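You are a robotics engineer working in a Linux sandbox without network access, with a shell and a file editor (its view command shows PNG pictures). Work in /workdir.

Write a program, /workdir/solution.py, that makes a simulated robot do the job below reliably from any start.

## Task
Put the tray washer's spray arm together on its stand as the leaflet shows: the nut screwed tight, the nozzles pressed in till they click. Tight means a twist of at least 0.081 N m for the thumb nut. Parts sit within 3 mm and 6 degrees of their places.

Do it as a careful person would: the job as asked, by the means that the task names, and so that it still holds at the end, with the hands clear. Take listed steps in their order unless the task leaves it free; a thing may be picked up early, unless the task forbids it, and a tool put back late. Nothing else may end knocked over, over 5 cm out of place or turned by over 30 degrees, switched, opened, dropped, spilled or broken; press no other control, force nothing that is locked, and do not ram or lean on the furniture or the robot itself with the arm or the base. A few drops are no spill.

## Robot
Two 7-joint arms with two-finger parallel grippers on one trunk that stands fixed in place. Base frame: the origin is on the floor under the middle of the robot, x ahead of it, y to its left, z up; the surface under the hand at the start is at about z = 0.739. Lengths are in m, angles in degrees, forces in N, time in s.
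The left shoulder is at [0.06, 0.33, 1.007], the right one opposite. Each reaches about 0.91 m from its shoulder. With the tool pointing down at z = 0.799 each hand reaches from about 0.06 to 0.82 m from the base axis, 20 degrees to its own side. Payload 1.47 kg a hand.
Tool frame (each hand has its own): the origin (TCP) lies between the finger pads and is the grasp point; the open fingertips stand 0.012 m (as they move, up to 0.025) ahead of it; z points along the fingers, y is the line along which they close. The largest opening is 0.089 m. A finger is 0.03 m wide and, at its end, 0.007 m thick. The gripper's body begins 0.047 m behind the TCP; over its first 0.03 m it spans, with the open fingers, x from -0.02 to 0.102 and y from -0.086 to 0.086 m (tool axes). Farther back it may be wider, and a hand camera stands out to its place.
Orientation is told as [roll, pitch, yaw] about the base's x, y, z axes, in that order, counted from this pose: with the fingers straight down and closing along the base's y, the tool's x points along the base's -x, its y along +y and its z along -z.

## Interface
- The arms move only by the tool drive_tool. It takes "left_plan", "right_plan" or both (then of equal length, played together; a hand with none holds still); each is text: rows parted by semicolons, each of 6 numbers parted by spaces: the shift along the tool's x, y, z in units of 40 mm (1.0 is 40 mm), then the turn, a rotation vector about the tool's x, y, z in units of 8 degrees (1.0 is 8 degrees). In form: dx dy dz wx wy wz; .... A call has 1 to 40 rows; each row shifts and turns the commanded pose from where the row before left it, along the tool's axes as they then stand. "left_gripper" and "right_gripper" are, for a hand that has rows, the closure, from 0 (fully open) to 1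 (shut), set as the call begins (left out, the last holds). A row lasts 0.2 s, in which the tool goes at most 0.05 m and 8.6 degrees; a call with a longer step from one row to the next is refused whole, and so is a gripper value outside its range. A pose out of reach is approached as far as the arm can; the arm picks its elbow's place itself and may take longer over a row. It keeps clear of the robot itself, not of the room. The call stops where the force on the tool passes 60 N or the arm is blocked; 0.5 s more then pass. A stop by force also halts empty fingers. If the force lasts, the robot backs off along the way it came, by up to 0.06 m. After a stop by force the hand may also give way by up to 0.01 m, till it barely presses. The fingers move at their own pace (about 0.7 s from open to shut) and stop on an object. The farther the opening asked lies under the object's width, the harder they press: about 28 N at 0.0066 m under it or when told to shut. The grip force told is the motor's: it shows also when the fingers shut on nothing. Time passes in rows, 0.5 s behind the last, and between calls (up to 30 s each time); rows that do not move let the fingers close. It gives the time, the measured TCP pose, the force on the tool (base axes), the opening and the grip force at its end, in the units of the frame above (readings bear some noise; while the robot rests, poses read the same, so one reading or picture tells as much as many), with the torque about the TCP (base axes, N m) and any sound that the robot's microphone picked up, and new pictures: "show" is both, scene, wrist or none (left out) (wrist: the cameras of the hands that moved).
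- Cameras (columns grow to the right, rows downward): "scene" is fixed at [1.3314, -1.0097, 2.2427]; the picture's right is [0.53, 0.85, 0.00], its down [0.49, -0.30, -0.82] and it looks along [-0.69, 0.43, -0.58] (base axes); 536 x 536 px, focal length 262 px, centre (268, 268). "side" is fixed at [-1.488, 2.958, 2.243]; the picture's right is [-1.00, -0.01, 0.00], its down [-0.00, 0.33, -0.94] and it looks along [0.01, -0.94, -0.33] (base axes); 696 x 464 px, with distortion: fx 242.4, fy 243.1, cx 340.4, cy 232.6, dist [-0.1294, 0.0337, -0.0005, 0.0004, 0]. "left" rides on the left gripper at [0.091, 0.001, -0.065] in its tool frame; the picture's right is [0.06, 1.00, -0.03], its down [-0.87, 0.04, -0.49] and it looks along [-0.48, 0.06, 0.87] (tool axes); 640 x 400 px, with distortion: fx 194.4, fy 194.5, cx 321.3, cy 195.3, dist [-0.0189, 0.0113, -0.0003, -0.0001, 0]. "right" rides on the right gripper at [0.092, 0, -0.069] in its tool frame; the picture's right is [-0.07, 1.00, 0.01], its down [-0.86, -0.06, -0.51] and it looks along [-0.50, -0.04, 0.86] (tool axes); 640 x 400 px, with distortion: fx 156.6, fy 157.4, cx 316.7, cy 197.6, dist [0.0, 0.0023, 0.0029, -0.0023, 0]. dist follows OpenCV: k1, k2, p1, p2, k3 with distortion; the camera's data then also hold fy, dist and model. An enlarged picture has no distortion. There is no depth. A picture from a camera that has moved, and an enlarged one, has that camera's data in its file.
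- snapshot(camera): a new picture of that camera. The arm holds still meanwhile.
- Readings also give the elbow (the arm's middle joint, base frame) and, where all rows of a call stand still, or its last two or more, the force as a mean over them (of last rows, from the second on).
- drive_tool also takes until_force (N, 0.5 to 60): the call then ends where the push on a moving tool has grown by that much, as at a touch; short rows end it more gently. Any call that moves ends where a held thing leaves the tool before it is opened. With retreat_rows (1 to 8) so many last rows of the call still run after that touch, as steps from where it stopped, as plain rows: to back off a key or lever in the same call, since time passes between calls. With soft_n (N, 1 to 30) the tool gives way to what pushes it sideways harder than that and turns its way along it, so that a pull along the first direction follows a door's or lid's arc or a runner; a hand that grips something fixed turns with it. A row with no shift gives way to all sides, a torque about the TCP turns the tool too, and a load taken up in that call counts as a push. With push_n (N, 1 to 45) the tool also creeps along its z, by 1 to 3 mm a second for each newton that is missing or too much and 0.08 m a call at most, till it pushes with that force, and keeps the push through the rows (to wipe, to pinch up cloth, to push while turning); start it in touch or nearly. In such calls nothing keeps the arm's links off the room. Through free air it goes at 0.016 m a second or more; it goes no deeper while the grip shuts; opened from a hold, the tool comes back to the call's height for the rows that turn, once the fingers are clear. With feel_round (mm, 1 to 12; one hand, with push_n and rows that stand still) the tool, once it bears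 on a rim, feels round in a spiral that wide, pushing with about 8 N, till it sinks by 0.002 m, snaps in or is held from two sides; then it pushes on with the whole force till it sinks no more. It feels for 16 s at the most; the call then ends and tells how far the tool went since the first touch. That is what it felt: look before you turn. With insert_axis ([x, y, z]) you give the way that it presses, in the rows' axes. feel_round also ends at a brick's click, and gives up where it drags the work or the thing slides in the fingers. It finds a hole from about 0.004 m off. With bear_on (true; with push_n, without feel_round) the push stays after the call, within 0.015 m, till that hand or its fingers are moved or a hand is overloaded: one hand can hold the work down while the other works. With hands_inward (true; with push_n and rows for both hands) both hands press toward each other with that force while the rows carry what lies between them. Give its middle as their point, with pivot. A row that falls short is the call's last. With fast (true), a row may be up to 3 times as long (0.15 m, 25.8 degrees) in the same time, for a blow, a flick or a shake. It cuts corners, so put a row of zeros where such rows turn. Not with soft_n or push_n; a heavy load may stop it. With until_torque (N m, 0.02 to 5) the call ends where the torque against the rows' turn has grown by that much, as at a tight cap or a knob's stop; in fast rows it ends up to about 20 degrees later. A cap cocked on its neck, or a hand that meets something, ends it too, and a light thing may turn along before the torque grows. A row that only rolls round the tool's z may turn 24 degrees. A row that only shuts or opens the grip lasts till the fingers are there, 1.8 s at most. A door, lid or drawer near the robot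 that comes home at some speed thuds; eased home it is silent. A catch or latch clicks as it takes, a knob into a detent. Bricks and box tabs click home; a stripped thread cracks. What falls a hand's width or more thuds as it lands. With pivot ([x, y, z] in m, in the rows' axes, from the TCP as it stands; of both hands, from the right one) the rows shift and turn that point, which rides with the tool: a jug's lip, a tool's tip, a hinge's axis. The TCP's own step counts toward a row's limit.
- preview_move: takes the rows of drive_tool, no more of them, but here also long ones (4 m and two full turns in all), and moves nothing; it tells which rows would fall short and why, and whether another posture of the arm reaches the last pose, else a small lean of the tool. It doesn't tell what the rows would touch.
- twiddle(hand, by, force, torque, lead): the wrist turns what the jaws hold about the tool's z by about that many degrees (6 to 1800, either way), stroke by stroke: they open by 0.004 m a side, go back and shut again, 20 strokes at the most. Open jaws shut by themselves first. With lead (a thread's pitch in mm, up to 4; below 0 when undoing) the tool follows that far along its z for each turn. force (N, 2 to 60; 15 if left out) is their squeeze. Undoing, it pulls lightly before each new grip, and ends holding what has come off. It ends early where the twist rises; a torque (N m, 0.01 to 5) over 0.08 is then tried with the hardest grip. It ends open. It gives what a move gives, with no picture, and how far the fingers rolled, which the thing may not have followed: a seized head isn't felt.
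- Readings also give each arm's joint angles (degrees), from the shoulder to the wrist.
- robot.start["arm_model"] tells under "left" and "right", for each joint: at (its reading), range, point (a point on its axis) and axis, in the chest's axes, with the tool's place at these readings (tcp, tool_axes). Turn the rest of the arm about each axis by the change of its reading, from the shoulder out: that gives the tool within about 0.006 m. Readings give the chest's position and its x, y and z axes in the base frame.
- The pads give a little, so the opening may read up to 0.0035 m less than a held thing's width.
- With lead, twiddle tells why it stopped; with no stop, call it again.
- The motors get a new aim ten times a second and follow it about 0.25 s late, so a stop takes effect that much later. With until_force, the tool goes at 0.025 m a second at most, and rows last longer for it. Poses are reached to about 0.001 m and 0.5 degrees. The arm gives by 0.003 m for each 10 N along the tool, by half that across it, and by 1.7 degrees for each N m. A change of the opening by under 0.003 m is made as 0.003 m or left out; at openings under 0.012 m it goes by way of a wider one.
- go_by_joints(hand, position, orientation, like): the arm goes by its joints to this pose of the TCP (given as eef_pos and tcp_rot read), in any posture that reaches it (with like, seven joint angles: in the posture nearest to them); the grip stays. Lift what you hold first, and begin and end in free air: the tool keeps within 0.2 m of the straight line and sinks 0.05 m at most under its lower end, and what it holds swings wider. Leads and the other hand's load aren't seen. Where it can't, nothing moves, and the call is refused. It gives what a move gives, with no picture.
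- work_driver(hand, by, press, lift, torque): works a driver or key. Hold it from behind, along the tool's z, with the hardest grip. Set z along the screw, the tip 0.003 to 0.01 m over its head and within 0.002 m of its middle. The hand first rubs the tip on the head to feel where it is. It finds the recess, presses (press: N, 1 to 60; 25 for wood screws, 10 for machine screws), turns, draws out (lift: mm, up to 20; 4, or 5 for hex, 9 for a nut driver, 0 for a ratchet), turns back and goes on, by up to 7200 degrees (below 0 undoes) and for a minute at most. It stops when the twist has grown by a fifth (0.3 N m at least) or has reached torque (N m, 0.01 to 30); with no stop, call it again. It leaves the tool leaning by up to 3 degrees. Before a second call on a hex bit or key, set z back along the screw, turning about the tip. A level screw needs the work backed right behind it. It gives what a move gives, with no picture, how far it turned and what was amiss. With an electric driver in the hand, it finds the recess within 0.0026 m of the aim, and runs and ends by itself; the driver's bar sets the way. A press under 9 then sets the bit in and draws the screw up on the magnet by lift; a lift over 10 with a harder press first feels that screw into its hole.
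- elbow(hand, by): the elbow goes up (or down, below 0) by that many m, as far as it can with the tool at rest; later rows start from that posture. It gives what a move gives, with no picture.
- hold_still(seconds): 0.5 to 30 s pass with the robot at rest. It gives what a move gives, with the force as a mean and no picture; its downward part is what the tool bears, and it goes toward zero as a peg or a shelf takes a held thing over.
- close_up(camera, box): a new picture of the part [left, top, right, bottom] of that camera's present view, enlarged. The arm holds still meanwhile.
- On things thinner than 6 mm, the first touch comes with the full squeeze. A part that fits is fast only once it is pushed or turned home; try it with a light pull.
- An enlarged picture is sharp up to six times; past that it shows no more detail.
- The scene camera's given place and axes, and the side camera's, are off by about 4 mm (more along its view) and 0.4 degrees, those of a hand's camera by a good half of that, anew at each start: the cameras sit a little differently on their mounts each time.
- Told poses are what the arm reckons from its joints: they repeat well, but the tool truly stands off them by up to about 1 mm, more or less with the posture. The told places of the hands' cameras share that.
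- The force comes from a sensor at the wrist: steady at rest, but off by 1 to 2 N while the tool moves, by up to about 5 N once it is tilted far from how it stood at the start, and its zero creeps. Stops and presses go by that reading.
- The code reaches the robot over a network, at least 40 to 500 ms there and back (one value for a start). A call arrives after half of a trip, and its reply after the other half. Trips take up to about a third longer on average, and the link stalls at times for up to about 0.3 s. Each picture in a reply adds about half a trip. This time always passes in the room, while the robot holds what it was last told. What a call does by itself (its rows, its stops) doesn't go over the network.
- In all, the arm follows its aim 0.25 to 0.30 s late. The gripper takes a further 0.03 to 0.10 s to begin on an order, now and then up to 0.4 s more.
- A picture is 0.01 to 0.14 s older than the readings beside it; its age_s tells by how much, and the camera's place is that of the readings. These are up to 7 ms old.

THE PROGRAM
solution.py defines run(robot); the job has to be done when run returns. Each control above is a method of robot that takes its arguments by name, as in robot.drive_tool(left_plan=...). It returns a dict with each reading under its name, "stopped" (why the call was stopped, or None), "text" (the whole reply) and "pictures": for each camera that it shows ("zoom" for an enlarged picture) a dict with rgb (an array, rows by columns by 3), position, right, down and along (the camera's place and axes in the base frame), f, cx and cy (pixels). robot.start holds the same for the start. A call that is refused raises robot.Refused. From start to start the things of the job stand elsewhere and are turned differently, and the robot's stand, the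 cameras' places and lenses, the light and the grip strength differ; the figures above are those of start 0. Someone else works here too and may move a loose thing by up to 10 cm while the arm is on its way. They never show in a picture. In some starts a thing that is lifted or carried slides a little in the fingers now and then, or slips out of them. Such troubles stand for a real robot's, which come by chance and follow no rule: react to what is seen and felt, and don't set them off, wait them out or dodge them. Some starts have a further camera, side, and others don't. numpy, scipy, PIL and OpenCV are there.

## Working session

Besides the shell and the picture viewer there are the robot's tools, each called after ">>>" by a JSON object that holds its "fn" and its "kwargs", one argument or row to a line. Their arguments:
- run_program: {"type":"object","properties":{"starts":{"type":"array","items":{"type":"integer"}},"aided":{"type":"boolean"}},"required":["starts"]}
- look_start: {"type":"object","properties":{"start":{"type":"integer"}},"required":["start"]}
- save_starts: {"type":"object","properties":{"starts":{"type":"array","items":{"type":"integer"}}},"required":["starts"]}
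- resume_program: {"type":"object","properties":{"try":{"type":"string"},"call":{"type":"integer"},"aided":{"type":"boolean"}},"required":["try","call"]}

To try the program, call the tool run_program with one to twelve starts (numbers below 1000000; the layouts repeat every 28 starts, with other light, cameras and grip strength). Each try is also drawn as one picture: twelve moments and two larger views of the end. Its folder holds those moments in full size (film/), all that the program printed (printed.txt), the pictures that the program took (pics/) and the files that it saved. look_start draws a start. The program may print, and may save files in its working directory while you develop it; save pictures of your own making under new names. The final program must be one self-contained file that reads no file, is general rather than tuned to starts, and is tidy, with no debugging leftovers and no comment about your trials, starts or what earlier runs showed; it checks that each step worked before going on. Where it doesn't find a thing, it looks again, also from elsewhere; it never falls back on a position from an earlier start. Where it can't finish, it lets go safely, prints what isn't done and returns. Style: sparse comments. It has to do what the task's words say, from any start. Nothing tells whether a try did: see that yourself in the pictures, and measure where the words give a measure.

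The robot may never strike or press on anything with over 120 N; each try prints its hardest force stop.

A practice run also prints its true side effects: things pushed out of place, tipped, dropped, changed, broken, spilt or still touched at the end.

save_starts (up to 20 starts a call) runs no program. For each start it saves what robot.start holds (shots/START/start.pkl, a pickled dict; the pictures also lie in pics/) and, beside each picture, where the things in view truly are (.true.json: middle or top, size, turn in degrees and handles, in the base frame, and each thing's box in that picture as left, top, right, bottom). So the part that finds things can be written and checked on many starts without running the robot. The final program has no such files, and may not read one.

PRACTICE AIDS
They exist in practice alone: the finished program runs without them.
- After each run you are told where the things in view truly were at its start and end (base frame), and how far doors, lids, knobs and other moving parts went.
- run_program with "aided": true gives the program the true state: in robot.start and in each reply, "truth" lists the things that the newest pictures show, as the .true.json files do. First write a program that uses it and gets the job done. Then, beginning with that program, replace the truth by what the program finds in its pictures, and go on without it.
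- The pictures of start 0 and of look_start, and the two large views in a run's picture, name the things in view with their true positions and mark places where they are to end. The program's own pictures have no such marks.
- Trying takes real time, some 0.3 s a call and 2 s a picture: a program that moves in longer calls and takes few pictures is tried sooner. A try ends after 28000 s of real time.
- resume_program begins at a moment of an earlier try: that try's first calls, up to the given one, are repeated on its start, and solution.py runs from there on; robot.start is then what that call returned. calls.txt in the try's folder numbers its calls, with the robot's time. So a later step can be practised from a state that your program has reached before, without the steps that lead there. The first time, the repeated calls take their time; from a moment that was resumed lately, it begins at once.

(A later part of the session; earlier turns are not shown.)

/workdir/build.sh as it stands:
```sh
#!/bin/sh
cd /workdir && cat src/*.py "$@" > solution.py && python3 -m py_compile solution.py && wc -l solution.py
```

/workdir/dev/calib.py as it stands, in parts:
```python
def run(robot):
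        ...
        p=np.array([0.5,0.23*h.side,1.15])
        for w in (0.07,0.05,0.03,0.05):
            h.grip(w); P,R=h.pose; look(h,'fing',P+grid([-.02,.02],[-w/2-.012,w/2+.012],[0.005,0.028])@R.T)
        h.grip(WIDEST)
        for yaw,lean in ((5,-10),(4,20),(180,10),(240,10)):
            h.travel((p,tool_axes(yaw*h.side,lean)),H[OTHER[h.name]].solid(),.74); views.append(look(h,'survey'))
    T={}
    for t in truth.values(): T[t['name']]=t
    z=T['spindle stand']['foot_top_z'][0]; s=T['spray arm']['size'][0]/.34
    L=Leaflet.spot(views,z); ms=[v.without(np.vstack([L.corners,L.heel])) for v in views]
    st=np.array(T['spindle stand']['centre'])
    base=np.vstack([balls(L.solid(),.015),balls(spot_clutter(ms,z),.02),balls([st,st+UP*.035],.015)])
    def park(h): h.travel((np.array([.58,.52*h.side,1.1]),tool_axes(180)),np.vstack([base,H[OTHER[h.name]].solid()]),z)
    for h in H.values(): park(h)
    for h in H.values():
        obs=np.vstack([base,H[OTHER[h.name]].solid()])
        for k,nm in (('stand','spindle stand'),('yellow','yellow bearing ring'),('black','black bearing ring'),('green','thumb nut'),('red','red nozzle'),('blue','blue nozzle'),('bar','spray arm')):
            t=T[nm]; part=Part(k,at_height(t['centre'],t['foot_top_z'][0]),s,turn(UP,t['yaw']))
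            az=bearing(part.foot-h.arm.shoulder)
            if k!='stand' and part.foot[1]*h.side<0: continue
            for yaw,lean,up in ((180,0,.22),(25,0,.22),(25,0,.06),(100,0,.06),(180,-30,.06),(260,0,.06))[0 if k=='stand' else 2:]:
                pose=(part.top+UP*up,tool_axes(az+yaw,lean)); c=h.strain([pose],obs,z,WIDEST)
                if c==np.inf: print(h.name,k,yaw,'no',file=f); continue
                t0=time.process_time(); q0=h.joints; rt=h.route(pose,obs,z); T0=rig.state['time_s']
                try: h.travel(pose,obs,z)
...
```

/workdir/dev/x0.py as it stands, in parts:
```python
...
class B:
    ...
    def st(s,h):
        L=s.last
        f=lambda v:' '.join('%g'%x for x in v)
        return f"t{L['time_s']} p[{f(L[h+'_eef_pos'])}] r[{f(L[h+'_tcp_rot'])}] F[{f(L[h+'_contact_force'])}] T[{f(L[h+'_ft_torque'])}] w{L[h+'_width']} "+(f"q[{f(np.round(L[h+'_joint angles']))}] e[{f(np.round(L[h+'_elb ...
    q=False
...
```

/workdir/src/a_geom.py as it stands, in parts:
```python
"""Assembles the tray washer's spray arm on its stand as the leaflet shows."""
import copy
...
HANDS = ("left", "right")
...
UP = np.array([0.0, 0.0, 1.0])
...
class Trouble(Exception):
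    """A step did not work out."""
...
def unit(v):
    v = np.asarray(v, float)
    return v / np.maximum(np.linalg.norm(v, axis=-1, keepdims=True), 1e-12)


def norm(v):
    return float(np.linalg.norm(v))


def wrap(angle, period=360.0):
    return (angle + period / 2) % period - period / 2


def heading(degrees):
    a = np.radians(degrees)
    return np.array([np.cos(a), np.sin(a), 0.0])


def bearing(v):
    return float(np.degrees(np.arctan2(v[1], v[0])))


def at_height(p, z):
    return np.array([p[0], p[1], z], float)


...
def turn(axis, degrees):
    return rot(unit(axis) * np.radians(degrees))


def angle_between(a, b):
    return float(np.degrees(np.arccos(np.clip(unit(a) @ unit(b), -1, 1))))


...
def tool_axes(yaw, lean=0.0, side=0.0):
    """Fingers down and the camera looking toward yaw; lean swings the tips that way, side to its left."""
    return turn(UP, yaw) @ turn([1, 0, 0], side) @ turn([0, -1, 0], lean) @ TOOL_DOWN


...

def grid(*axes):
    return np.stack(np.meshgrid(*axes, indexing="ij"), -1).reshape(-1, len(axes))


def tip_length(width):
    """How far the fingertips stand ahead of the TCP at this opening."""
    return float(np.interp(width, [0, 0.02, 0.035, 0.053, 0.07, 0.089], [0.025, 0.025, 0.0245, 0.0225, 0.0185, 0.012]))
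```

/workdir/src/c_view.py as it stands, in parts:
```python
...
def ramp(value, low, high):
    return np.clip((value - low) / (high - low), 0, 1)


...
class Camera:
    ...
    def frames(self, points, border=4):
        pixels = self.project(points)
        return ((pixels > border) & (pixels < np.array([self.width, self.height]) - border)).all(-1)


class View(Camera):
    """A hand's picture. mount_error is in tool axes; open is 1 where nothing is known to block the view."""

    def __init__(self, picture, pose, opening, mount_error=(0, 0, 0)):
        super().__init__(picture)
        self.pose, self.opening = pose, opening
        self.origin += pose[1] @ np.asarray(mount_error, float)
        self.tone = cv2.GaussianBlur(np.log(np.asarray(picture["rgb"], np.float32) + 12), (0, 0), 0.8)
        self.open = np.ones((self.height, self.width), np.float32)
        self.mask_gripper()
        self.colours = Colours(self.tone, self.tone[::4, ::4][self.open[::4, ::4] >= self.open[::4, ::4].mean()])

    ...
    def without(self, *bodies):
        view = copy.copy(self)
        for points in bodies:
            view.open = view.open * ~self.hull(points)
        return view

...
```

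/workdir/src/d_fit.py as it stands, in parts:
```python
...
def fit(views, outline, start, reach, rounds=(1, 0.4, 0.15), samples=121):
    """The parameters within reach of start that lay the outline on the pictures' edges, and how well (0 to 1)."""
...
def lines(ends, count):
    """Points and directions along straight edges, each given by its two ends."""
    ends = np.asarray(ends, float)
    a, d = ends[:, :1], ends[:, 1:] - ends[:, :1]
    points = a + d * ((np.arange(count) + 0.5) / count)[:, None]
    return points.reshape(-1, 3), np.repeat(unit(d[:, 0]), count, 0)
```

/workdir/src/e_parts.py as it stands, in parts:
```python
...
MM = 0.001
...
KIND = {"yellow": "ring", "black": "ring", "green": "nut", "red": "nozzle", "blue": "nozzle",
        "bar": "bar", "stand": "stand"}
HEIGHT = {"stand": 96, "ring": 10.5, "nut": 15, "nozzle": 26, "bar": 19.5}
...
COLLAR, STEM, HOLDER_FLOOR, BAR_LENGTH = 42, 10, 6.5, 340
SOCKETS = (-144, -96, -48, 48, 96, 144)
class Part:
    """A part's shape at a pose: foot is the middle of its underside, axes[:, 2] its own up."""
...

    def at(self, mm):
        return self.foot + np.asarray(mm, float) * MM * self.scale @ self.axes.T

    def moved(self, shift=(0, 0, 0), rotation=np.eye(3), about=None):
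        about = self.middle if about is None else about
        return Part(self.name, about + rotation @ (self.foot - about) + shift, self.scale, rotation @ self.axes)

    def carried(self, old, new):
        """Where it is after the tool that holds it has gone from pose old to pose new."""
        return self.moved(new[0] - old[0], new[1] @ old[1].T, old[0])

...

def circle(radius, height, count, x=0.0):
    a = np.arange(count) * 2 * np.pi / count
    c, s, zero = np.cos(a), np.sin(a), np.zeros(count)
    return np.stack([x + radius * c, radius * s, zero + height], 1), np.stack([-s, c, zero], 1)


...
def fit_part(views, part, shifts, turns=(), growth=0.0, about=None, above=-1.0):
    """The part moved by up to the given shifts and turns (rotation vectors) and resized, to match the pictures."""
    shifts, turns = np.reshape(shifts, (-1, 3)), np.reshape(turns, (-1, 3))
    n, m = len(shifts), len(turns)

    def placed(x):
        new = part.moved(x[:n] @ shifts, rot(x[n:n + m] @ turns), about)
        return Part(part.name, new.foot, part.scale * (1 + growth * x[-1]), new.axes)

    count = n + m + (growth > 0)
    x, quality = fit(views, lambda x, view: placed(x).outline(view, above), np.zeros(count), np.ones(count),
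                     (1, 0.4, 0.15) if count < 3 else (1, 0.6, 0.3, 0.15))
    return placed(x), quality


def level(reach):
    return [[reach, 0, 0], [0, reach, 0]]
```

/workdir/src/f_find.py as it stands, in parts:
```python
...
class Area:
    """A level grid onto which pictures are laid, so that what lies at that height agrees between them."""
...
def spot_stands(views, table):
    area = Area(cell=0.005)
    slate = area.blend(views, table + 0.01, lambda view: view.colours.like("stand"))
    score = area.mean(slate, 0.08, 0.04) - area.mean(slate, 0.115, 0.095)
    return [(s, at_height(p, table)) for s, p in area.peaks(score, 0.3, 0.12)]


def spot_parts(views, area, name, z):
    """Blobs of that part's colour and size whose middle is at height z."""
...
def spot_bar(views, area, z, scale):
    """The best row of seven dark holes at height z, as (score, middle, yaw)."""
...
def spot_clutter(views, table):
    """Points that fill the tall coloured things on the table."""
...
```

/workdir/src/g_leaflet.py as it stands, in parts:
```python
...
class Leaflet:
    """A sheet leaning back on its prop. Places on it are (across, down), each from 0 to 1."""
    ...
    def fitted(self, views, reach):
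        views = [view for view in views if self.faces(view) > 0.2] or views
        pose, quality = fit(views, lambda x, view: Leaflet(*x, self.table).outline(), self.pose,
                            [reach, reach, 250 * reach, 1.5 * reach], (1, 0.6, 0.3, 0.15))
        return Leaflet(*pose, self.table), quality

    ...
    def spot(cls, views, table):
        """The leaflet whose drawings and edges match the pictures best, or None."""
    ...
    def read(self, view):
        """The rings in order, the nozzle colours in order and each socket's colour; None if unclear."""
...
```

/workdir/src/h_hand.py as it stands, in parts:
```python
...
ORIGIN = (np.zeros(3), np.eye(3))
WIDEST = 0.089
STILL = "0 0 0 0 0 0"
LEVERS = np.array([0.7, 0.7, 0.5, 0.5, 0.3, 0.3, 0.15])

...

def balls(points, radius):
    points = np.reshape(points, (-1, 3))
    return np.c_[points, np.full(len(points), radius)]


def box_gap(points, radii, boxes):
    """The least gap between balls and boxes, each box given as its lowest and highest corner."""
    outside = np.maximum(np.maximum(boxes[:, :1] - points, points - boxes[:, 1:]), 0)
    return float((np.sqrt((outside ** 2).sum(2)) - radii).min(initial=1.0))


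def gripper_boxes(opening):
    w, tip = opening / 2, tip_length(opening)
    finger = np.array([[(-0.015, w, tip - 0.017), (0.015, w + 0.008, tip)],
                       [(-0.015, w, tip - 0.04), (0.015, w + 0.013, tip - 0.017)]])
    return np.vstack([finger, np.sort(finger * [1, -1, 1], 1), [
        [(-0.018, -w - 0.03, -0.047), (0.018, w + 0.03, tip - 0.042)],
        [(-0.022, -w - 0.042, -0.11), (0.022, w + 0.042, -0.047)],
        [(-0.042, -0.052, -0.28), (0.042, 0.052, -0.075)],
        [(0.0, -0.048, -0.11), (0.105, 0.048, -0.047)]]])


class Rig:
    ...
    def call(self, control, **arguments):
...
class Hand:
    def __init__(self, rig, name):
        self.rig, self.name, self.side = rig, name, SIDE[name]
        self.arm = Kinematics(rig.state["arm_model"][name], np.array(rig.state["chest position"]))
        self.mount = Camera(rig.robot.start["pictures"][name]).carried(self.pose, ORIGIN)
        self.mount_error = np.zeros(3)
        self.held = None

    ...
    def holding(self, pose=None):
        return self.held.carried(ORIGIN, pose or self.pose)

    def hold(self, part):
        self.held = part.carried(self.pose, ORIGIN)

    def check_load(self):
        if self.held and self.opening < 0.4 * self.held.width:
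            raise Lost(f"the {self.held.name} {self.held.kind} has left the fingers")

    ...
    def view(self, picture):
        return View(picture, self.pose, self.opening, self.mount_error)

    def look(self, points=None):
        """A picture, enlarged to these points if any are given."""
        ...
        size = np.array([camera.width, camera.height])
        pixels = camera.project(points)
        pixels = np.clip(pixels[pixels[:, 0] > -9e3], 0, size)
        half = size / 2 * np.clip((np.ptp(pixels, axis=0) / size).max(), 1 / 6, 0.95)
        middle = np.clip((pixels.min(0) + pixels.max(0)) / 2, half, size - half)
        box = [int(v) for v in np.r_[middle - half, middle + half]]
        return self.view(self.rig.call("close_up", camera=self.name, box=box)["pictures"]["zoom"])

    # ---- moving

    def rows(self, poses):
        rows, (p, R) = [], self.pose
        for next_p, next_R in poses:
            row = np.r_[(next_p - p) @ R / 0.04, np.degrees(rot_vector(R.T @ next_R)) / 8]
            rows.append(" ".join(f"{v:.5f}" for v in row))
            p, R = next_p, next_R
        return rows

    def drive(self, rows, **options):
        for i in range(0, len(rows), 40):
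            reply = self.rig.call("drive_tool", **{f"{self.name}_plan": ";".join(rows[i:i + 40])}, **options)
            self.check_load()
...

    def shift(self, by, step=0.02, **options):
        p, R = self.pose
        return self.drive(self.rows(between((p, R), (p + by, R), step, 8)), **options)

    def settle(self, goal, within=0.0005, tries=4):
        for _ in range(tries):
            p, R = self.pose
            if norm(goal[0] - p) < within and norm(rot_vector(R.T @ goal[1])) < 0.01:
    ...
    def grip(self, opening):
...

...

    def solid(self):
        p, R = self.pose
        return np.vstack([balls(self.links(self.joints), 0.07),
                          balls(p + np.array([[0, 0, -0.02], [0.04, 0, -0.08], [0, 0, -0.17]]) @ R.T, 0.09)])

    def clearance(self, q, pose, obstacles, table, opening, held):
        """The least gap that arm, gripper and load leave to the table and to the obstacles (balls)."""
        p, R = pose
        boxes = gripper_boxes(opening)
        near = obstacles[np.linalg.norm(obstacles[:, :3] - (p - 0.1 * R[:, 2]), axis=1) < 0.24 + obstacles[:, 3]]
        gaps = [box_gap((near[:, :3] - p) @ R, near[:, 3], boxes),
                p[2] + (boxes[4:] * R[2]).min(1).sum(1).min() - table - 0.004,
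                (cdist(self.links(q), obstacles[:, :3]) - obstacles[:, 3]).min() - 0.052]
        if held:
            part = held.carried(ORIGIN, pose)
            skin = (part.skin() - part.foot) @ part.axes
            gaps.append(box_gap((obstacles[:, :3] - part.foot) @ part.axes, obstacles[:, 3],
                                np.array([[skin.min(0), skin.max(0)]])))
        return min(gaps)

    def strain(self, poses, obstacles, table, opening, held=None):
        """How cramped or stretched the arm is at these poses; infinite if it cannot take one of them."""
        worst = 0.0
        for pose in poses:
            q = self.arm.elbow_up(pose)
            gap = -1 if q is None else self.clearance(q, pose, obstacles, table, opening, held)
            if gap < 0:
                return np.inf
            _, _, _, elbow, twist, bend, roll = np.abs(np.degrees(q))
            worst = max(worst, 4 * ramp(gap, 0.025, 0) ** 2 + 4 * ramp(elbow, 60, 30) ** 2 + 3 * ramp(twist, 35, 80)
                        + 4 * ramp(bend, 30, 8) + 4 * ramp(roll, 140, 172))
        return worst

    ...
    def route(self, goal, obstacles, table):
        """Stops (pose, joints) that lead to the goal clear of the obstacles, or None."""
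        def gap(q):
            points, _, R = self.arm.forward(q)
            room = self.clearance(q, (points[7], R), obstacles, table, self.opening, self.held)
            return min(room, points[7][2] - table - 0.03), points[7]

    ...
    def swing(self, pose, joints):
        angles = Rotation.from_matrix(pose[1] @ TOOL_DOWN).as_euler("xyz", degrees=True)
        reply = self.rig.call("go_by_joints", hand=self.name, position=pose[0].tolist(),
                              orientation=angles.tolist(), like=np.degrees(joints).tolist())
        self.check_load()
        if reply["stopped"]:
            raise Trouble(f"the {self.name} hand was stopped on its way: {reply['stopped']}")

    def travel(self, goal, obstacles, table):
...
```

```bash
cd /workdir
python3 - <<'E'
s=open('/workdir/src/c_view.py').read()
s=s.replace('''"""A hand's picture. mount_error is in tool axes; open is 1 where nothing is known to block the view."""''','''"""A hand's picture; open is 1 where nothing is known to block the view."""''')
s=s.replace("opening, mount_error=(0, 0, 0)):","opening):").replace("        self.origin += pose[1] @ np.asarray(mount_error, float)\n","")
open('/workdir/src/c_view.py','w').write(s)
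s=open('/workdir/src/h_hand.py').read()
s=s.replace("self.mount_error = np.zeros(3)","self.mount_error = np.zeros(4)")
s=s.replace('''        return View(picture, self.pose, self.opening, self.mount_error)
''','''        p, R = self.pose
        roll = turn(R[:, 2], self.mount_error[3])
        true = {axis: roll @ picture[axis] for axis in ("right", "down", "along")}
        true["position"] = p + roll @ (picture["position"] - p + R @ self.mount_error[:3])
        return View({**picture, **true}, (p, R), self.opening)
''')
s=s.replace('''    # ---- moving
''','''    def calibrate(self):
        """Finds how the camera truly sits (shift, roll) from where it shows the fingertips."""
        def outline(x, _):
            roll = turn(UP, x[3])
            return p + (points @ roll - x[:3]) @ R.T, tangents @ roll @ R.T, True

        self.grip(0.05)
        p, R = self.pose
        edges = FINGER_EDGES * MM + [0, self.opening / 2, tip_length(self.opening)]
        points, tangents = lines(np.vstack([edges, edges * [1, -1, 1]]), 10)
        view = self.look(p + grid([-0.02, 0.02], [-0.04, 0.04], [0.005, 0.028]) @ R.T)
        view.open[:] = 1
        error, quality = fit([view], outline, np.zeros(4), [0.009, 0.009, 0.009, 1.5], (1, 0.6, 0.3, 0.15, 0.07))
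        self.grip(WIDEST)
        if quality > 0.45:
            self.mount_error += error

    # ---- moving
''')
s=s.replace('''LEVERS = ''','''FINGER_EDGES = np.array([[(15.5, 8, -18.7), (15.5, 11.3, -18.7)], [(15.5, 7.3, -2), (15.5, 7.3, -16)],
                         [(15.5, 2.5, -1.8), (15.5, 6.6, -1.8)], [(12, 0.1, -1.5), (-12, 0.1, -1.5)],
                         [(-14.4, 0.1, -3), (-14.4, 0.1, -22)]])
LEVERS = ''')
s=s.replace("points[7][2] - table - 0.03)","points[7][2] - table - 0.05)")
s=s.replace('''        def gap(q):''','''        def gap(q):''')
open('/workdir/src/h_hand.py','w').write(s)
s=open('/workdir/src/e_parts.py').read()
s=s.replace('''

def circle(''','''
    def solid(self):
        if self.kind == "bar":
            return balls(self.at(grid(np.linspace(-162, 162, 24), [-9, 9], [10])), 0.011)
        if self.kind == "stand":
            return np.vstack([balls(self.at(np.vstack([circle(r, 2, r // 2)[0] for r in (35, 55, 75)])), 0.012),
                              balls(self.at([[0, 0, 15], [0, 0, 30]]), 0.024),
                              balls(self.at(grid([0], [0], [58, 68, 78, 89])), 0.009)])
        return balls(self.top - self.axes[:, 2] * 0.007, self.width / 2 + 0.001)


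def balls(points, radius):
    points = np.reshape(points, (-1, 3))
    return np.c_[points, np.full(len(points), radius)]


def circle(''',1)
s=s.replace('''    def at(self, mm):''','''    def __str__(self):
        return self.kind if self.name == self.kind else f"{self.name} {self.kind}"

    def at(self, mm):''')
open('/workdir/src/e_parts.py','w').write(s)
s=open('/workdir/src/h_hand.py').read()
s=s.replace('''def balls(points, radius):
    points = np.reshape(points, (-1, 3))
    return np.c_[points, np.full(len(points), radius)]


''','').replace("{self.held.name} {self.held.kind}","{self.held}")
s=s.replace('''            part = held.carried(ORIGIN, pose)
            skin = (part.skin() - part.foot) @ part.axes
            gaps.append(box_gap((obstacles[:, :3] - part.foot) @ part.axes, obstacles[:, 3],
                                np.array([[skin.min(0), skin.max(0)]])))
''','''            gaps.append(part_gap(held.carried(ORIGIN, pose), obstacles))
''')
s=s.replace('''def gripper_boxes(''','''def part_gap(part, obstacles):
    half = np.array([BAR_LENGTH * MM * part.scale if part.kind == "bar" else part.width, part.width, part.height]) / 2
    return box_gap((obstacles[:, :3] - part.middle) @ part.axes, obstacles[:, 3], np.array([[-half, half]]))


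def gripper_boxes(''')
open('/workdir/src/h_hand.py','w').write(s)
s=open('/workdir/src/a_geom.py').read()
s=s.replace('''def grid(''','''def raised(pose, by):
    return pose[0] + UP * by, pose[1]


def cheapest(options, extra):
    """The (total cost, option) that is least among (cost, option) pairs once extra(option) is added."""
    best = (np.inf, None)
    for cost, option in sorted(options, key=lambda pair: pair[0]):
        if cost >= best[0]:
            break
        best = min(best, (cost + extra(option), option), key=lambda pair: pair[0])
    return best


def grid(''')
open('/workdir/src/a_geom.py','w').write(s)
E
cat > src/i_bench.py <<'E'


# ---------------------------------------------------------------- the workplace

NOMINAL_TABLE = 0.739
SURVEY_HEIGHT = 1.15
COUNTS = {"bar": 1, "yellow": 1, "green": 1, "red": 2, "blue": 4, "black": 1}


class Bench:
    """What stands where, and the ways of looking for it."""

    def __init__(self, robot):
        self.rig = Rig(robot)
        self.hands = [Hand(self.rig, name) for name in HANDS]
        self.table, self.scale = NOMINAL_TABLE, 1.0
        self.leaflet = self.stand = None
        self.clutter = self.holder = np.zeros((0, 4))
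        self.loose, self.mounted = [], []

    def other(self, hand):
        return self.hands[hand is self.hands[0]]

    def obstacles(self, *ignored):
        solids = [self.clutter, balls([0, 0, 1], 0.05)]
        if self.leaflet:
            solids.append(balls(self.leaflet.solid(), 0.016))
        if not any(part.kind == "nozzle" and part.upright for part in ignored):
            solids.append(self.holder)
        return np.vstack(solids + [part.solid() for part in [self.stand] + self.loose + self.mounted
                                   if part and part not in ignored])

    def park(self, hand):
        home = np.array([0.52, 0.55 * hand.side, 1.12])
        if norm(hand.pose[0] - home) > 0.02:
            obstacles = np.vstack([self.obstacles(), self.other(hand).solid()])
            hand.travel((home, tool_axes(180 + 25 * hand.side)), obstacles, self.table)

    def bring(self, hand, pose):
        self.park(self.other(hand))
        hand.travel(pose, np.vstack([self.obstacles(), self.other(hand).solid()]), self.table)

    def best_pose(self, options):
        """The easiest of (cost, (hand, poses)) for an open, empty hand."""
        obstacles = self.obstacles()
        _, best = cheapest(options, lambda option: option[0].strain(option[1], obstacles, self.table, WIDEST))
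        if best is None:
            raise Trouble("no hand reaches a place to look from")
        return best

    def viewpoint(self, point, avoid=()):
        """A hand and a pose from which it looks down on the point, apart from the camera places to avoid."""
        options = []
        for hand, yaw, lean in itertools.product(self.hands, range(0, 360, 20), (0, -15, -30, -45)):
            pose = (point + UP * 0.085, tool_axes(yaw, lean))
            again = sum(norm(hand.camera(pose).origin - place) < 0.08 for place in avoid)
            options.append((hand.effort(pose) - lean / 15 + 5 * again, (hand, [pose])))
        hand, (pose,) = self.best_pose(options)
        return hand, pose

    def unblocked(self, view):
        return view.without(np.vstack([self.leaflet.at(grid(*[np.linspace(0, 1, 12)] * 2)), self.leaflet.heel]))

    # ---- the first look round

    def survey(self, variant=0):
        views = []
        x, y, yaw = ((0.5, 0.23, 0), (0.58, 0.3, 35), (0.54, 0.42, 60))[variant % 3]
        for hand in self.hands:
            for turned, lean in ((5, -10), (5, 20), (180, 10), (240, 10)):
                pose = (np.array([x, y * hand.side, SURVEY_HEIGHT]), tool_axes((yaw + turned) * hand.side, lean))
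                hand.travel(pose, np.vstack([self.obstacles(), self.other(hand).solid()]), self.table)
                if not hand.mount_error.any():
                    hand.calibrate()
                views.append(hand.look())
                if lean == 20:
                    views.append(hand.look(grid([0.62, 0.95], [-0.2 * hand.side, 0.45 * hand.side], [self.table])))
        return views

    def explore(self):
        for hand in self.hands:
            hand.grip(WIDEST)
            hand.shift(UP * (SURVEY_HEIGHT - hand.pose[0][2]), 0.04)
        views = []
        for variant in range(3):
            views += self.survey(variant)
            self.leaflet = Leaflet.spot(views, self.table)
            clear = [self.unblocked(view) for view in views] if self.leaflet else []
            stands = spot_stands(clear, self.table) if clear else []
            if stands:
                break
        else:
            raise Trouble("the leaflet or the stand was not found")
        self.stand, _ = fit_part(clear, Part("stand", stands[0][1], 1.0), np.eye(3) * 0.014, growth=0.06)
        self.table = self.stand.foot[2]
        self.clutter = balls(spot_clutter(clear, self.table), 0.02)
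        self.measure_stand()
        self.leaflet, _ = Leaflet(*self.leaflet.pose, self.table).fitted(views, 0.008)
        self.take_stock(clear, Area(), COUNTS)

    def measure_stand(self):
        """Two pictures from different distances give the stand's place, the parts' scale and the table's height."""
        tried = []
        for _ in range(3):
            options = []
            for hand, yaw, lean, back in itertools.product(self.hands, range(0, 360, 20), (0, -15, 15), (0, 0.06)):
                near = (self.stand.top + UP * 0.055, tool_axes(yaw, lean))
                far = (near[0] + UP * 0.13 - heading(bearing(near[0] - hand.arm.shoulder)) * back, near[1])
                again = sum(norm(hand.camera(near).origin - place) < 0.08 for place in tried)
                options.append((hand.effort(far) + abs(lean) / 15 + 5 * back + 5 * again, (hand, [far, near])))
            hand, poses = self.best_pose(options)
            views = []
            for pose in poses:
                self.bring(hand, pose)
                views.append(hand.look(self.stand.skin(12)))
            tried.append(views[1].origin)
            stand, _ = fit_part(views[1:], self.stand, np.eye(3) * 0.012)
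            stand, _ = fit_part(views, stand, np.eye(3) * 0.004, growth=0.025)
            stand, quality = fit_part(views[1:], stand, np.eye(3) * 0.002)
            if quality > 0.33:
                self.stand, self.table, self.scale = stand, stand.foot[2], stand.scale
                return
        raise Trouble("the stand could not be measured")

    def read_leaflet(self):
        marks, tried = self.leaflet.at(grid([0.03, 0.5, 0.98], [0.1, 0.5, 0.95])), []
        for _ in range(5):
            options = []
            for hand, lean, (out, aside, z) in itertools.product(self.hands, (-10, 5, 20, 35), grid(
                    [0, 0.07, 0.14, 0.21, 0.28], [-0.4, -0.2, 0, 0.2, 0.4], [0.25, 0.33, 0.41])):
                p = self.leaflet.foot + self.leaflet.front * out + self.leaflet.across * aside + UP * z
                pose = (p, tool_axes(bearing(marks[3] - p), lean))
                camera = hand.camera(pose)
                rays = marks - camera.origin
                past_fingers = (rays @ pose[1] @ [1, 0, 0.9]).min() > 0
                if past_fingers and camera.frames(marks, 12).all():
                    detail = (-unit(rays) @ self.leaflet.normal / np.linalg.norm(rays, axis=1)).min()
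                    again = sum(norm(camera.origin - place) < 0.1 for place in tried)
                    options.append((hand.effort(pose) + 8 / max(detail, 0.1) + 3 * again, (hand, [pose])))
            hand, (pose,) = self.best_pose(options)
            self.bring(hand, pose)
            view = hand.look(self.leaflet.at(grid([-0.03, 1.03], [0.03, 1.03])))
            tried.append(view.origin)
            reading = self.leaflet.fitted([view], 0.008)[0].read(view)
            if reading:
                return reading
        raise Trouble("the leaflet could not be read")

    # ---- loose parts

    def lying_at(self, name, place):
        return Part(name, at_height(place, self.table + (KIND[name] == "nozzle") * HOLDER_FLOOR * MM), self.scale)

    def take_stock(self, views, area, names):
        """Notes anew where these loose parts lie, as far as the pictures show them."""
        for name in names:
            count = COUNTS[name] - sum(part.name == name for part in self.mounted)
            sample = self.lying_at(name, (0, 0))
            if name == "bar":
                score, place, yaw = spot_bar(views, area, sample.top[2], self.scale)
                found = [self.lying_at(name, place).moved(rotation=turn(UP, yaw))] if score > 0.35 else []
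            else:
                found = [self.lying_at(name, place)
                         for _, place in spot_parts(views, area, name, sample.top[2] - sample.height / 3)]
            if found:
                self.loose = [part for part in self.loose if part.name != name] + found[:count]
        slab = [part.at(circle(15, 1, 8)[0]) for part in self.loose if part.kind == "nozzle" and part.upright]
        self.holder = balls(slab, 0.01)

    def sight(self, hand, part):
        """The part as an enlarged picture shows it near its noted place, or None."""
        view = hand.look(part.skin(24))
        if part.kind == "bar":
            seen, quality = fit_part([view], part, level(0.012), [UP * 0.07])
            return seen if quality > 0.36 else None
        z = part.top[2] - part.height / 3
        for _, place in spot_parts([view], Area(part.foot, 0.035, 0.001), part.name, z):
            seen, quality = fit_part([view], self.lying_at(part.name, place), level(0.005),
                                     above=STEM - 0.1 if part.kind == "nozzle" else -1)
            if quality > 0.3:
                return seen
        return None

    def look_round(self, hand, part):
        """Looks for a part that is not where it was."""
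        self.loose.remove(part)
        view = self.unblocked(hand.look()).without(*[done.skin(3) for done in self.mounted])
        names = ("red", "blue") if part.kind == "nozzle" else (part.name,)
        self.take_stock([view], Area(part.foot, 0.32 if part.kind == "bar" else 0.2, 0.002), names)

    def search(self, name, variant):
        for hand in self.hands:
            hand.grip(WIDEST)
        views = [self.unblocked(view).without(*[done.skin(3) for done in self.mounted])
                 for view in self.survey(variant)]
        self.take_stock(views, Area(), COUNTS)
E
cat > src/j_job.py <<'E'


# ---------------------------------------------------------------- the job

TIP_HEIGHT = {"ring": 0.002, "nut": 0.004, "bar": 0.003, "nozzle": 0.0135}
PLAY = 0.014
HOVER = 0.055
TIGHT = 0.13


def grasp_pose(part, yaw, lean):
    """Leaning fingers take the part near their lower corner."""
    R = tool_axes(yaw, lean)
    x = 0.01 * np.clip(lean / 25, -1, 1)
    tips = part.foot + UP * (TIP_HEIGHT[part.kind] + (0.015 - abs(x)) * np.sin(np.radians(abs(lean))))
    return tips - R @ [x, 0, tip_length(part.width)], R


def set_pose(held, foot, yaw):
    """The pose that stands the held part upright with its foot there."""
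    up = held.axes[:, 2]
    R = tool_axes(yaw, np.degrees(np.arctan2(-up[0], -up[2])))
    return foot - R @ held.foot, R


def tool_yaw(pose):
    return bearing(np.cross(pose[1][:, 1], UP))


class Job(Bench):
    def yaws(self, part):
        return bearing(part.axes[:, 0]) + (np.array([0, 180]) if part.kind == "bar" else np.arange(0, 360, 15))

    def bar(self):
        return next(part for part in self.mounted if part.kind == "bar")

    def entry(self, seat):
        """How far over its seat a part begins to go in."""
        return STEM * MM * self.scale if seat.kind == "nozzle" else self.stand.top[2] - seat.foot[2]

    # ---- choosing grips

    def choose_setting(self, hand, held, seats):
        """The easiest (cost, (seat, pose)) among (cost, seat) for the held part."""
        first = seats[0][1]
        obstacles = self.obstacles(*([self.bar()] if first.kind == "nozzle" else [self.stand] + self.mounted))
        options = []
        for cost, seat in seats:
            for yaw in self.yaws(seat):
                pose = set_pose(held, seat.foot, yaw)
                options.append((cost + hand.effort(pose) / 2, (seat, pose)))
        return cheapest(options, lambda option: hand.strain(
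            [raised(option[1], self.entry(first) + 0.02), option[1]], obstacles, self.table, held.width + PLAY, held))

    def choose_grasp(self, part, seats, *ignored):
        """The easiest (cost, (hand, yaw, lean)) that also lets the hand set the part on one of its seats."""
        def strain(option):
            hand, yaw, lean = option
            pose = grasp_pose(part, yaw, lean)
            cost = hand.strain([pose, raised(pose, HOVER)], obstacles, self.table, part.width + PLAY)
            if cost < np.inf and (hand, lean) not in settings:
                settings[hand, lean] = self.choose_setting(hand, part.carried(pose, ORIGIN), seats)[0]
            return cost + settings.get((hand, lean), 0)

        obstacles, settings = self.obstacles(part, *ignored), {}
        return cheapest([(hand.effort(grasp_pose(part, yaw, lean)) / 2 + abs(lean) / 7, (hand, yaw, lean))
                         for hand in self.hands for yaw in self.yaws(part)
                         for lean in (0, -10, -20, -30, -40, 12)], strain)

    # ---- picking up

    def fetch(self, name, seats):
        """Finds a loose part, takes it and lifts it; gives the hand that holds it."""
        searches = 0
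        for _ in range(12):
            parts = [part for part in self.loose if part.name == name]
            if not parts:
                if searches == 3:
                    break
                self.search(name, searches)
                searches += 1
                continue
            (cost, choice), part = min(((self.choose_grasp(part, seats), part) for part in parts),
                                       key=lambda pair: pair[0][0])
            if part.kind == "bar" and self.rake(part, seats, cost):
                continue
            if choice is None:
                raise Trouble(f"no hand can take the {part}")
            hand, yaw, lean = choice
            hand.grip(part.width + PLAY)
            self.bring(hand, raised(grasp_pose(part, yaw, lean), HOVER))
            seen = self.confirm(hand, part)
            if seen:
                self.take(hand, seen, grasp_pose(seen, yaw + bearing(seen.axes[:, 0] @ part.axes), lean))
                return hand
        raise Trouble(f"the {name} {KIND[name]} was not found")

    def confirm(self, hand, part):
        """The part measured from close by, if it still lies where it was noted; else the notes are put right."""
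        seen = self.sight(hand, part)
        if seen is None:
            self.look_round(hand, part)
            return None
        self.loose[self.loose.index(part)] = seen
        return seen if norm(seen.foot - part.foot) < 0.012 else None

    def take(self, hand, part, pose):
        hand.settle(raised(pose, 0.03), 0.001)
        touched = hand.shift(pose[0] - hand.pose[0], 0.004, until_force=6)["stopped"]
        if touched:
            hand.shift(UP * 0.002)
        if hand.pose[0][2] < pose[0][2] + 0.005:
            hand.grip(0)
        if not -0.005 < hand.opening - part.width < 0.002:
            hand.grip(part.width + PLAY)
            hand.shift(UP * HOVER)
            raise Trouble(f"the fingers missed the {part}")
        p, R = hand.pose
        self.loose.remove(part)
        part = part.moved(R[:, 1] * ((p - part.middle) @ R[:, 1]),
                          turn(UP, wrap(tool_yaw((p, R)) - bearing(part.axes[:, 0]), 180)))
        hand.hold(part)
        hand.shift(UP * HOVER, 0.008)

    def rake(self, bar, seats, cost_now):
        """Draws a bar that lies too far out nearer with both open fingers; False if that would not help."""
        def pulled(out, distance, degrees):
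            return bar.moved(-turn(UP, degrees / 2) @ out * distance, turn(UP, degrees))

        def hook(middle, out, lean):
            R = tool_axes(bearing(out) + 180, lean)
            corner = middle + out * (bar.width / 2 + (bar.height - 0.005) * np.tan(np.radians(-lean)))
            return at_height(corner, self.table + 0.005) - R @ [-0.015, 0, tip_length(WIDEST)], R

        def stroke(out, distance, degrees, first, last):
            steps = np.linspace(-0.008 / distance, 1, 4 + int(distance / 0.006))
            return [hook(pulled(out, distance * t, degrees * max(t, 0)).middle, turn(UP, degrees * max(t, 0)) @ out,
                         first + (last - first) * max(t, 0)) for t in steps]

        def easiest_lean(hand, middle, out):
            def strain(lean):
                pose = hook(middle, out, lean)
                return hand.strain([pose, raised(pose, HOVER)], obstacles, self.table, WIDEST)
            return cheapest([(-lean / 15, lean) for lean in range(-10, -61, -5)], strain)

        def leans(hand, out, distance, degrees):
            return (easiest_lean(hand, bar.middle + out * 0.008, out),
                    easiest_lean(hand, pulled(out, distance, degrees).middle, turn(UP, degrees) @ out))

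        def strain(option):
            _, out, distance, degrees = option
            gap = min(part_gap(pulled(out, distance * t, degrees * t), obstacles) for t in (0.25, 0.5, 0.75, 1))
            if gap < 0.004:
                return np.inf
            cost = sum(cost for cost, _ in leans(*option)) / 10 + 2 * ramp(gap, 0.025, 0)
            return cost if cost == np.inf else cost + self.choose_grasp(pulled(*option[1:]), seats, bar)[0]

        obstacles = self.obstacles(bar)
        options = [(3 + 5 * distance + abs(degrees) / 30,
                    (hand, bar.axes[:, 1] * np.sign(bar.axes[:, 1] @ (bar.foot - hand.arm.shoulder)), distance, degrees))
                   for hand in self.hands for distance in np.arange(0.03, 0.25, 0.025) for degrees in range(-45, 46, 15)
                   if np.radians(abs(degrees)) * 0.2 <= distance]
        cost, choice = cheapest([option for option in options if option[0] < cost_now], strain)
        if cost >= cost_now:
            return False
        hand, out, distance, degrees = choice
        (_, first), (_, last) = leans(*choice)
        hand.grip(WIDEST)
        self.bring(hand, raised(stroke(out, distance, degrees, first, last)[0], HOVER))
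        bar = self.confirm(hand, bar)
        if bar:
            out = bar.axes[:, 1] * np.sign(bar.axes[:, 1] @ out)
            path = stroke(out, distance, degrees, first, last)
            hand.settle(raised(path[0], 0.03), 0.002)
            if not hand.shift(path[0][0] - hand.pose[0], 0.004, until_force=6)["stopped"]:
                hand.drive(hand.rows(path[1:]), until_force=12)
                self.loose[self.loose.index(bar)] = pulled(out, distance, degrees)
            hand.shift(UP * HOVER)
        return True

    # ---- setting down

    def check_grip(self, hand):
        """Measures how the part sits in the fingers, where it may have slid."""
        p, R = hand.pose
        part, pads = hand.holding(), p + R[:, 2] * 0.017
        near = part.at(grid([-60, 110], [-25, 25], [20]) * [np.sign(part.axes[:, 0] @ R[:, 0]), 1, 1])
        view = hand.look(near if part.kind == "bar" else part.skin(9))
        fits = [fit_part([view], part, [R[:, 0] * reach, R[:, 1] * 0.001, R[:, 2] * reach], turns, about=pads)
                for reach, turns in ((0.003, []), (0.008, [R[:, 1] * 0.25]))]
        seen, quality = fits[fits[1][1] > fits[0][1] + 0.04]
        if quality > 0.25:
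            hand.hold(seen)

    def aim(self, hand, seat):
        """The seat measured anew, past the part that the hand holds over it."""
        load = [hand.holding().skin(1)] if hand.held else []
        if seat.kind == "nozzle":
            bar = self.bar()
            along = (seat.foot - bar.foot) @ bar.axes
            view = hand.look(seat.at(grid([-62, 62], [-30, 30], [STEM])))
            view = view.without(*load, *[part.skin(2) for part in self.mounted if part.top[2] > bar.top[2]])
            turned, _ = fit_part([view], bar, level(0.002), [UP * 0.15])
            seen, quality = fit_part([view], turned, np.eye(3) * 0.003, [UP * 0.015, turned.axes[:, 1] * 0.03],
                                     about=seat.middle)
            if quality < 0.25:
                raise Trouble("the bar is not seen on its stand")
            self.turn_notes(bearing(turned.axes[:, 0] @ bar.axes))
            return Part(seat.name, seen.foot + seen.axes @ along, self.scale, turned.axes)
        view = hand.look(self.stand.skin(6)).without(*load, *[part.skin(1) for part in self.mounted])
        seen, quality = fit_part([view], self.stand, np.eye(3) * 0.004)
        return seat.moved(seen.foot - self.stand.foot) if quality > 0.3 else seat

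    def turn_notes(self, degrees):
        self.mounted = [part.moved(rotation=turn(UP, degrees), about=self.stand.foot) for part in self.mounted]

    def present(self, hand, seats):
        """Brings the held part just over its seat; gives the seat and the pose at which it would be home."""
        self.check_grip(hand)
        _, choice = self.choose_setting(hand, hand.held, seats)
        if choice is None:
            raise Trouble(f"the {hand.held} cannot be brought to its place as it is held")
        seat, pose = choice
        self.bring(hand, raised(pose, self.entry(seat) + 0.02))
        seen = self.aim(hand, seat)
        self.check_grip(hand)
        home = set_pose(hand.held, seen.foot, tool_yaw(pose))
        hand.settle(raised(home, self.entry(seat) + 0.003), 0.0004)
        return seat, home

    def lower(self, hand, home, slack):
        """Lowers the held part till it rests within slack of home, easing toward where it is pushed sideways."""
        idle = hand.reading("contact_force")
        for _ in range(5):
            hand.shift(UP * (home[0][2] - 0.004 - hand.pose[0][2]), 0.003, until_force=7)
            push = hand.reading("contact_force") - idle
            if hand.pose[0][2] - home[0][2] < slack:
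                return True
            hand.shift(np.r_[np.clip(push[:2] * 0.0003, -0.001, 0.001), 0.002])
        return False

    def let_go(self, hand, rise):
        hand.grip(hand.opening + PLAY)
        hand.shift(UP * rise, 0.015)

    def spindle_seat(self, name):
        top = self.mounted[-1].top if self.mounted else self.stand.at([0, 0, COLLAR])
        return Part(name, top, self.scale)

    def bar_seats(self):
        """The ways the bar may point, rated by the room that they leave and the reach to its outer sockets."""
        def reach(point):
            nozzle = Part("red", point, self.scale)
            return cheapest([(-lean / 10, (hand, grasp_pose(nozzle, yaw, lean))) for hand in hands
                             for yaw in range(0, 360, 30) for lean in (0, -10, -20, -30, -40)],
                            lambda option: option[0].strain([option[1]], fixed, self.table, 0.03))[0]

        waiting = [part for part in self.loose if part.kind != "bar"]
        nozzles = [part.foot for part in waiting if part.kind == "nozzle"] or [self.stand.foot]
        hands = [min(self.hands, key=lambda hand: norm(np.median(nozzles, 0) - hand.arm.shoulder))]
        fixed, seats = self.obstacles(self.stand, *self.mounted, *self.loose), []
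        for yaw in range(0, 180, 10):
            seat = self.spindle_seat("bar").moved(rotation=turn(UP, yaw))
            gap = part_gap(seat, fixed)
            if gap > 0:
                shade = part_gap(seat, balls([at_height(part.foot, seat.middle[2]) for part in waiting], 0.0))
                seats.append((4 * ramp(gap, 0.05, 0) + 8 * ramp(shade, 0.07, 0.02)
                              + min(8, max(reach(seat.at([x, 0, STEM])) for x in SOCKETS[::5])), seat))
        least = min(cost for cost, _ in seats)
        return [(cost - least, seat) for cost, seat in seats]

    def thread(self, name):
        seats = self.bar_seats() if name == "bar" else [(0, self.spindle_seat(name))]
        hand = self.fetch(name, seats)
        seat, home = self.present(hand, seats)
        if not self.lower(hand, home, self.entry(seat) - 0.0035 if name == "green" else 0.003):
            raise Trouble(f"the {seat} does not go down the spindle")
        self.mounted.append(seat)
        self.let_go(hand, self.entry(seat) + 0.03)

    def tighten(self):
        nut = next(part for part in self.mounted if part.kind == "nut")
        options = []
        for hand, tilt in itertools.product(self.hands, (0, 3, 6, 9, 12)):
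            R = tool_axes(bearing(nut.foot - hand.arm.shoulder) + 180, -tilt)
            p = nut.at([0, 0, 10]) - R[:, 2] * (tip_length(nut.width) - 0.005)
            options.append((tilt, (hand, [(p, R @ turn(UP, roll)) for roll in (0, -120, -60, 60, 120)])))
        obstacles = self.obstacles(self.stand, *self.mounted)
        _, (hand, poses) = cheapest(options, lambda o: o[0].strain(o[1], obstacles, self.table, nut.width + PLAY))
        hand.grip(nut.width + 0.01)
        self.bring(hand, raised(poses[0], 0.05))
        seen, quality = fit_part([hand.look(nut.skin(18))], nut.moved(UP * 0.004), np.diag([0.003, 0.003, 0.008]))
        pose = (poses[0][0] + seen.foot - nut.foot, poses[0][1])
        hand.settle(raised(pose, 0.02), 0.001)
        hand.settle(pose)
        for _ in range(6):
            reply = self.rig.call("twiddle", hand=hand.name, by=1800, lead=1.25, torque=TIGHT)
            if "torque asked for" in (reply["stopped"] or ""):
                break
        else:
            raise Trouble("the nut does not come tight")
        hand.shift(UP * 0.05)

    def press_in(self, name, socket):
        def seats():
            bar = self.bar()
            return [(0, Part(name, bar.at([socket, 0, HEIGHT["bar"] - STEM]), self.scale, bar.axes))]

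        self.find_bar()
        hand = self.fetch(name, seats())
        _, home = self.present(hand, seats())
        for force in (5, 25, 35, 46):
            reply = hand.shift(-UP * 0.03, 0.002, until_force=max(2, force - hand.reading("contact_force")[2]))
            if "snap" in str(reply.get("heard")):
                break
        else:
            raise Trouble("no click")
        hand.settle(home, 0.001)
        self.mounted.append(seats()[0][1])
        self.let_go(hand, 0.05)

    def find_bar(self):
        bar = self.bar()
        hand = min(self.hands, key=lambda hand: norm(hand.pose[0] - bar.top))
        view = hand.look(bar.skin(30))
        seen, quality = max((fit_part([view], bar.moved(rotation=turn(UP, yaw)), level(0.002), [UP * 0.1])
                             for yaw in range(-80, 90, 10)), key=lambda found: found[1])
        self.turn_notes(bearing(seen.axes[:, 0] @ bar.axes))

    def assemble(self):
        self.explore()
        rings, order, colours = self.read_leaflet()
        for name in (rings[0], "bar", rings[1], "green"):
            self.thread(name)
        self.tighten()
        for name in order:
            for socket, colour in zip(SOCKETS, colours):
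                if colour == name:
                    self.press_in(name, socket)
        self.tighten()
        for hand in self.hands:
            self.park(hand)


def run(robot):
    Job(robot).assemble()
E
python3 - <<'E'
s=open('/workdir/src/h_hand.py').read()
s=s.replace('''    def strain(''','''    def effort(self, pose):
        """A small cost for the way from here to the pose."""
        roll = wrap(bearing(np.cross(pose[1][:, 1], UP)) - bearing(pose[0] - self.arm.shoulder) - 180)
        return norm(pose[0] - self.reading("eef_pos")) + abs(roll - self.reading("joint angles")[6]) / 250

    def strain(''')
open('/workdir/src/h_hand.py','w').write(s)
E
cat > dev/trace.py <<'E'


# dev trace
import time as _time, traceback as _tb, pickle as _pk
_log = open('log.txt', 'w'); _depth = [0]; _J = []; _truth = {}; _n = [0]; _shots = []
_NM = {'yellow': 'yellow bearing ring', 'black': 'black bearing ring', 'green': 'thumb nut', 'red': 'red nozzle', 'blue': 'blue nozzle', 'bar': 'spray arm', 'stand': 'spindle stand'}
def _f(v, k=1000, d=1): return '[' + ' '.join('%g' % round(float(x) * k, d) for x in v) + ']'
def _show(o):
    if isinstance(o, Part):
        s = f'<{o.name} {_f(o.middle)} y{bearing(o.axes[:,0]):.1f} t{angle_between(o.axes[:,2],UP):.1f}'
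        ts = _truth.get(_NM[o.name])
        if ts:
            t = min(ts, key=lambda t: norm(o.middle - t['centre']))
            if norm(o.middle - t['centre']) < .012: s += f" err{_f(o.middle - t['centre'])} tt{t.get('tilt')}"
        return s + '>'
    if isinstance(o, Hand): return o.name
    if isinstance(o, tuple) and len(o) == 2 and isinstance(o[1], np.ndarray) and o[1].shape == (3, 3):
        y = tool_yaw(o); return f'({_f(o[0])} y{y:.0f} l{np.degrees(np.arctan2(o[1][:,2]@heading(y),-o[1][2,2])):.0f})'
    if isinstance(o, (list, tuple)): return '(' + ', '.join(map(_show, o[:7])) + ')' if len(o) < 8 else f'({len(o)})'
    if isinstance(o, (float, np.floating)): return '%.3g' % o
    if isinstance(o, np.ndarray): return _f(o, 1, 4) if o.size < 5 and o.ndim == 1 else '.'
    if isinstance(o, (str, int, bool, np.integer, np.bool_)) or o is None: return str(o)
    return '.'
def _w(*a): print(' ' * _depth[0] + ' '.join(map(str, a)), file=_log, flush=True)
def _wrap(owner, name, short=False):
    fn = owner[name] if isinstance(owner, dict) else getattr(owner, name, None)
    if fn is None: return
    def g(*a, **k):
        args = ' '.join(_show(x) for x in a[1:])
        if not short: _w('>', name, args)
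        _depth[0] += 1; t0 = _time.process_time()
        try: r = fn(*a, **k)
        except Exception as e:
            _depth[0] -= 1
            if not getattr(e, 'told', 0): _w('!!', name, repr(e)); e.told = 1
            raise
        _depth[0] -= 1; dt = _time.process_time() - t0
        if r is not None or short: _w('=', name, _show(r), '(cpu %.0f)' % dt if dt > 3 else '')
        return r
    if isinstance(owner, dict): owner[name] = g
    else: setattr(owner, name, g)
_call = Rig.call
def _traced(self, control, **k):
    r = _call(self, control, **k); _n[0] += 1
    if r.get('pictures'):
        _truth.clear()
        for t in r.get('truth') or []: _truth.setdefault(t['name'], []).append(t)
    h = k.get('hand') or k.get('camera') or ('left' if 'left_plan' in k else 'right'); S = self.state
    opt = ' '.join(f'{a.replace(h+"_","")}={_show(v)}' for a, v in k.items() if a not in ('hand', 'camera', 'position', 'orientation', 'like', 'box') and 'plan' not in a)
    extra = ' | '.join(l[:110] for l in r['text'].split('\n') if not l.startswith(('left_', 'right_', 'chest', 'time_s', 'head', 'truth')) and not r.get('pictures'))
    if r.get('pictures'): _w(f'#{_n[0]} {control} {h[0]}')
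    else: _w(f"#{_n[0]} t{S['time_s']:.0f} {control[:5]} {h[0]} {opt} p{_f(S[h+'_eef_pos'])} r{_f(S[h+'_tcp_rot'],1,0)} F{_f(S[h+'_contact_force'],1)} w{S[h+'_width']*1e3:.1f}", extra)
    return r
Rig.call = _traced
_view = Hand.view
def _keep(self, picture):
    v = _view(self, picture)
    _shots.append(dict(n=_n[0], hand=self.name, pose=v.pose, opening=v.opening, truth=dict(_truth), table=_J[0].table, scale=_J[0].scale,
                       pic={**{a: b for a, b in picture.items() if a != 'rgb'}, 'position': v.origin, 'right': v.axes[0], 'down': v.axes[1], 'along': v.axes[2]}, fits=[]))
    return v
Hand.view = _keep
_fit_part = fit_part
def fit_part(*a, **k):
    p, q = _fit_part(*a, **k); _shots[-1]['fits'].append((p.name, p.foot, p.scale, p.axes, q))
    if len(_shots[-1]['fits']) < 5: _w('fit', _show(p), 'q%.2f' % q, 's%.4f' % p.scale if k.get('growth') else '')
    return p, q
_init = Bench.__init__
def _init2(self, robot): _init(self, robot); _J.append(self)
Bench.__init__ = _init2
_skip = {'other', 'obstacles', 'unblocked', 'lying_at', 'yaws', 'bar', 'entry', 'spindle_seat', 'park', 'bring', 'best_pose', 'choose_setting', 'choose_grasp', 'assemble', 'socket_seat', 'masked', 'floor', 'nut'}
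for _c in (Bench, Job):
    for _m, _v in list(vars(_c).items()):
        if callable(_v) and not _m.startswith('_') and _m not in _skip: _wrap(_c, _m)
_run = run
def run(robot):
    try: _run(robot)
    except Exception: _w(_tb.format_exc()); print('EXC', _tb.format_exc().strip().split('\n')[-1])
    _w('mount', [_f(h.mount_error * [1e3, 1e3, 1e3, 1], 1, 2) for h in _J[0].hands])
    _pk.dump(_shots, open('shots.pkl', 'wb'))
E
./build.sh dev/trace.py
```

```text
1525 solution.py
```

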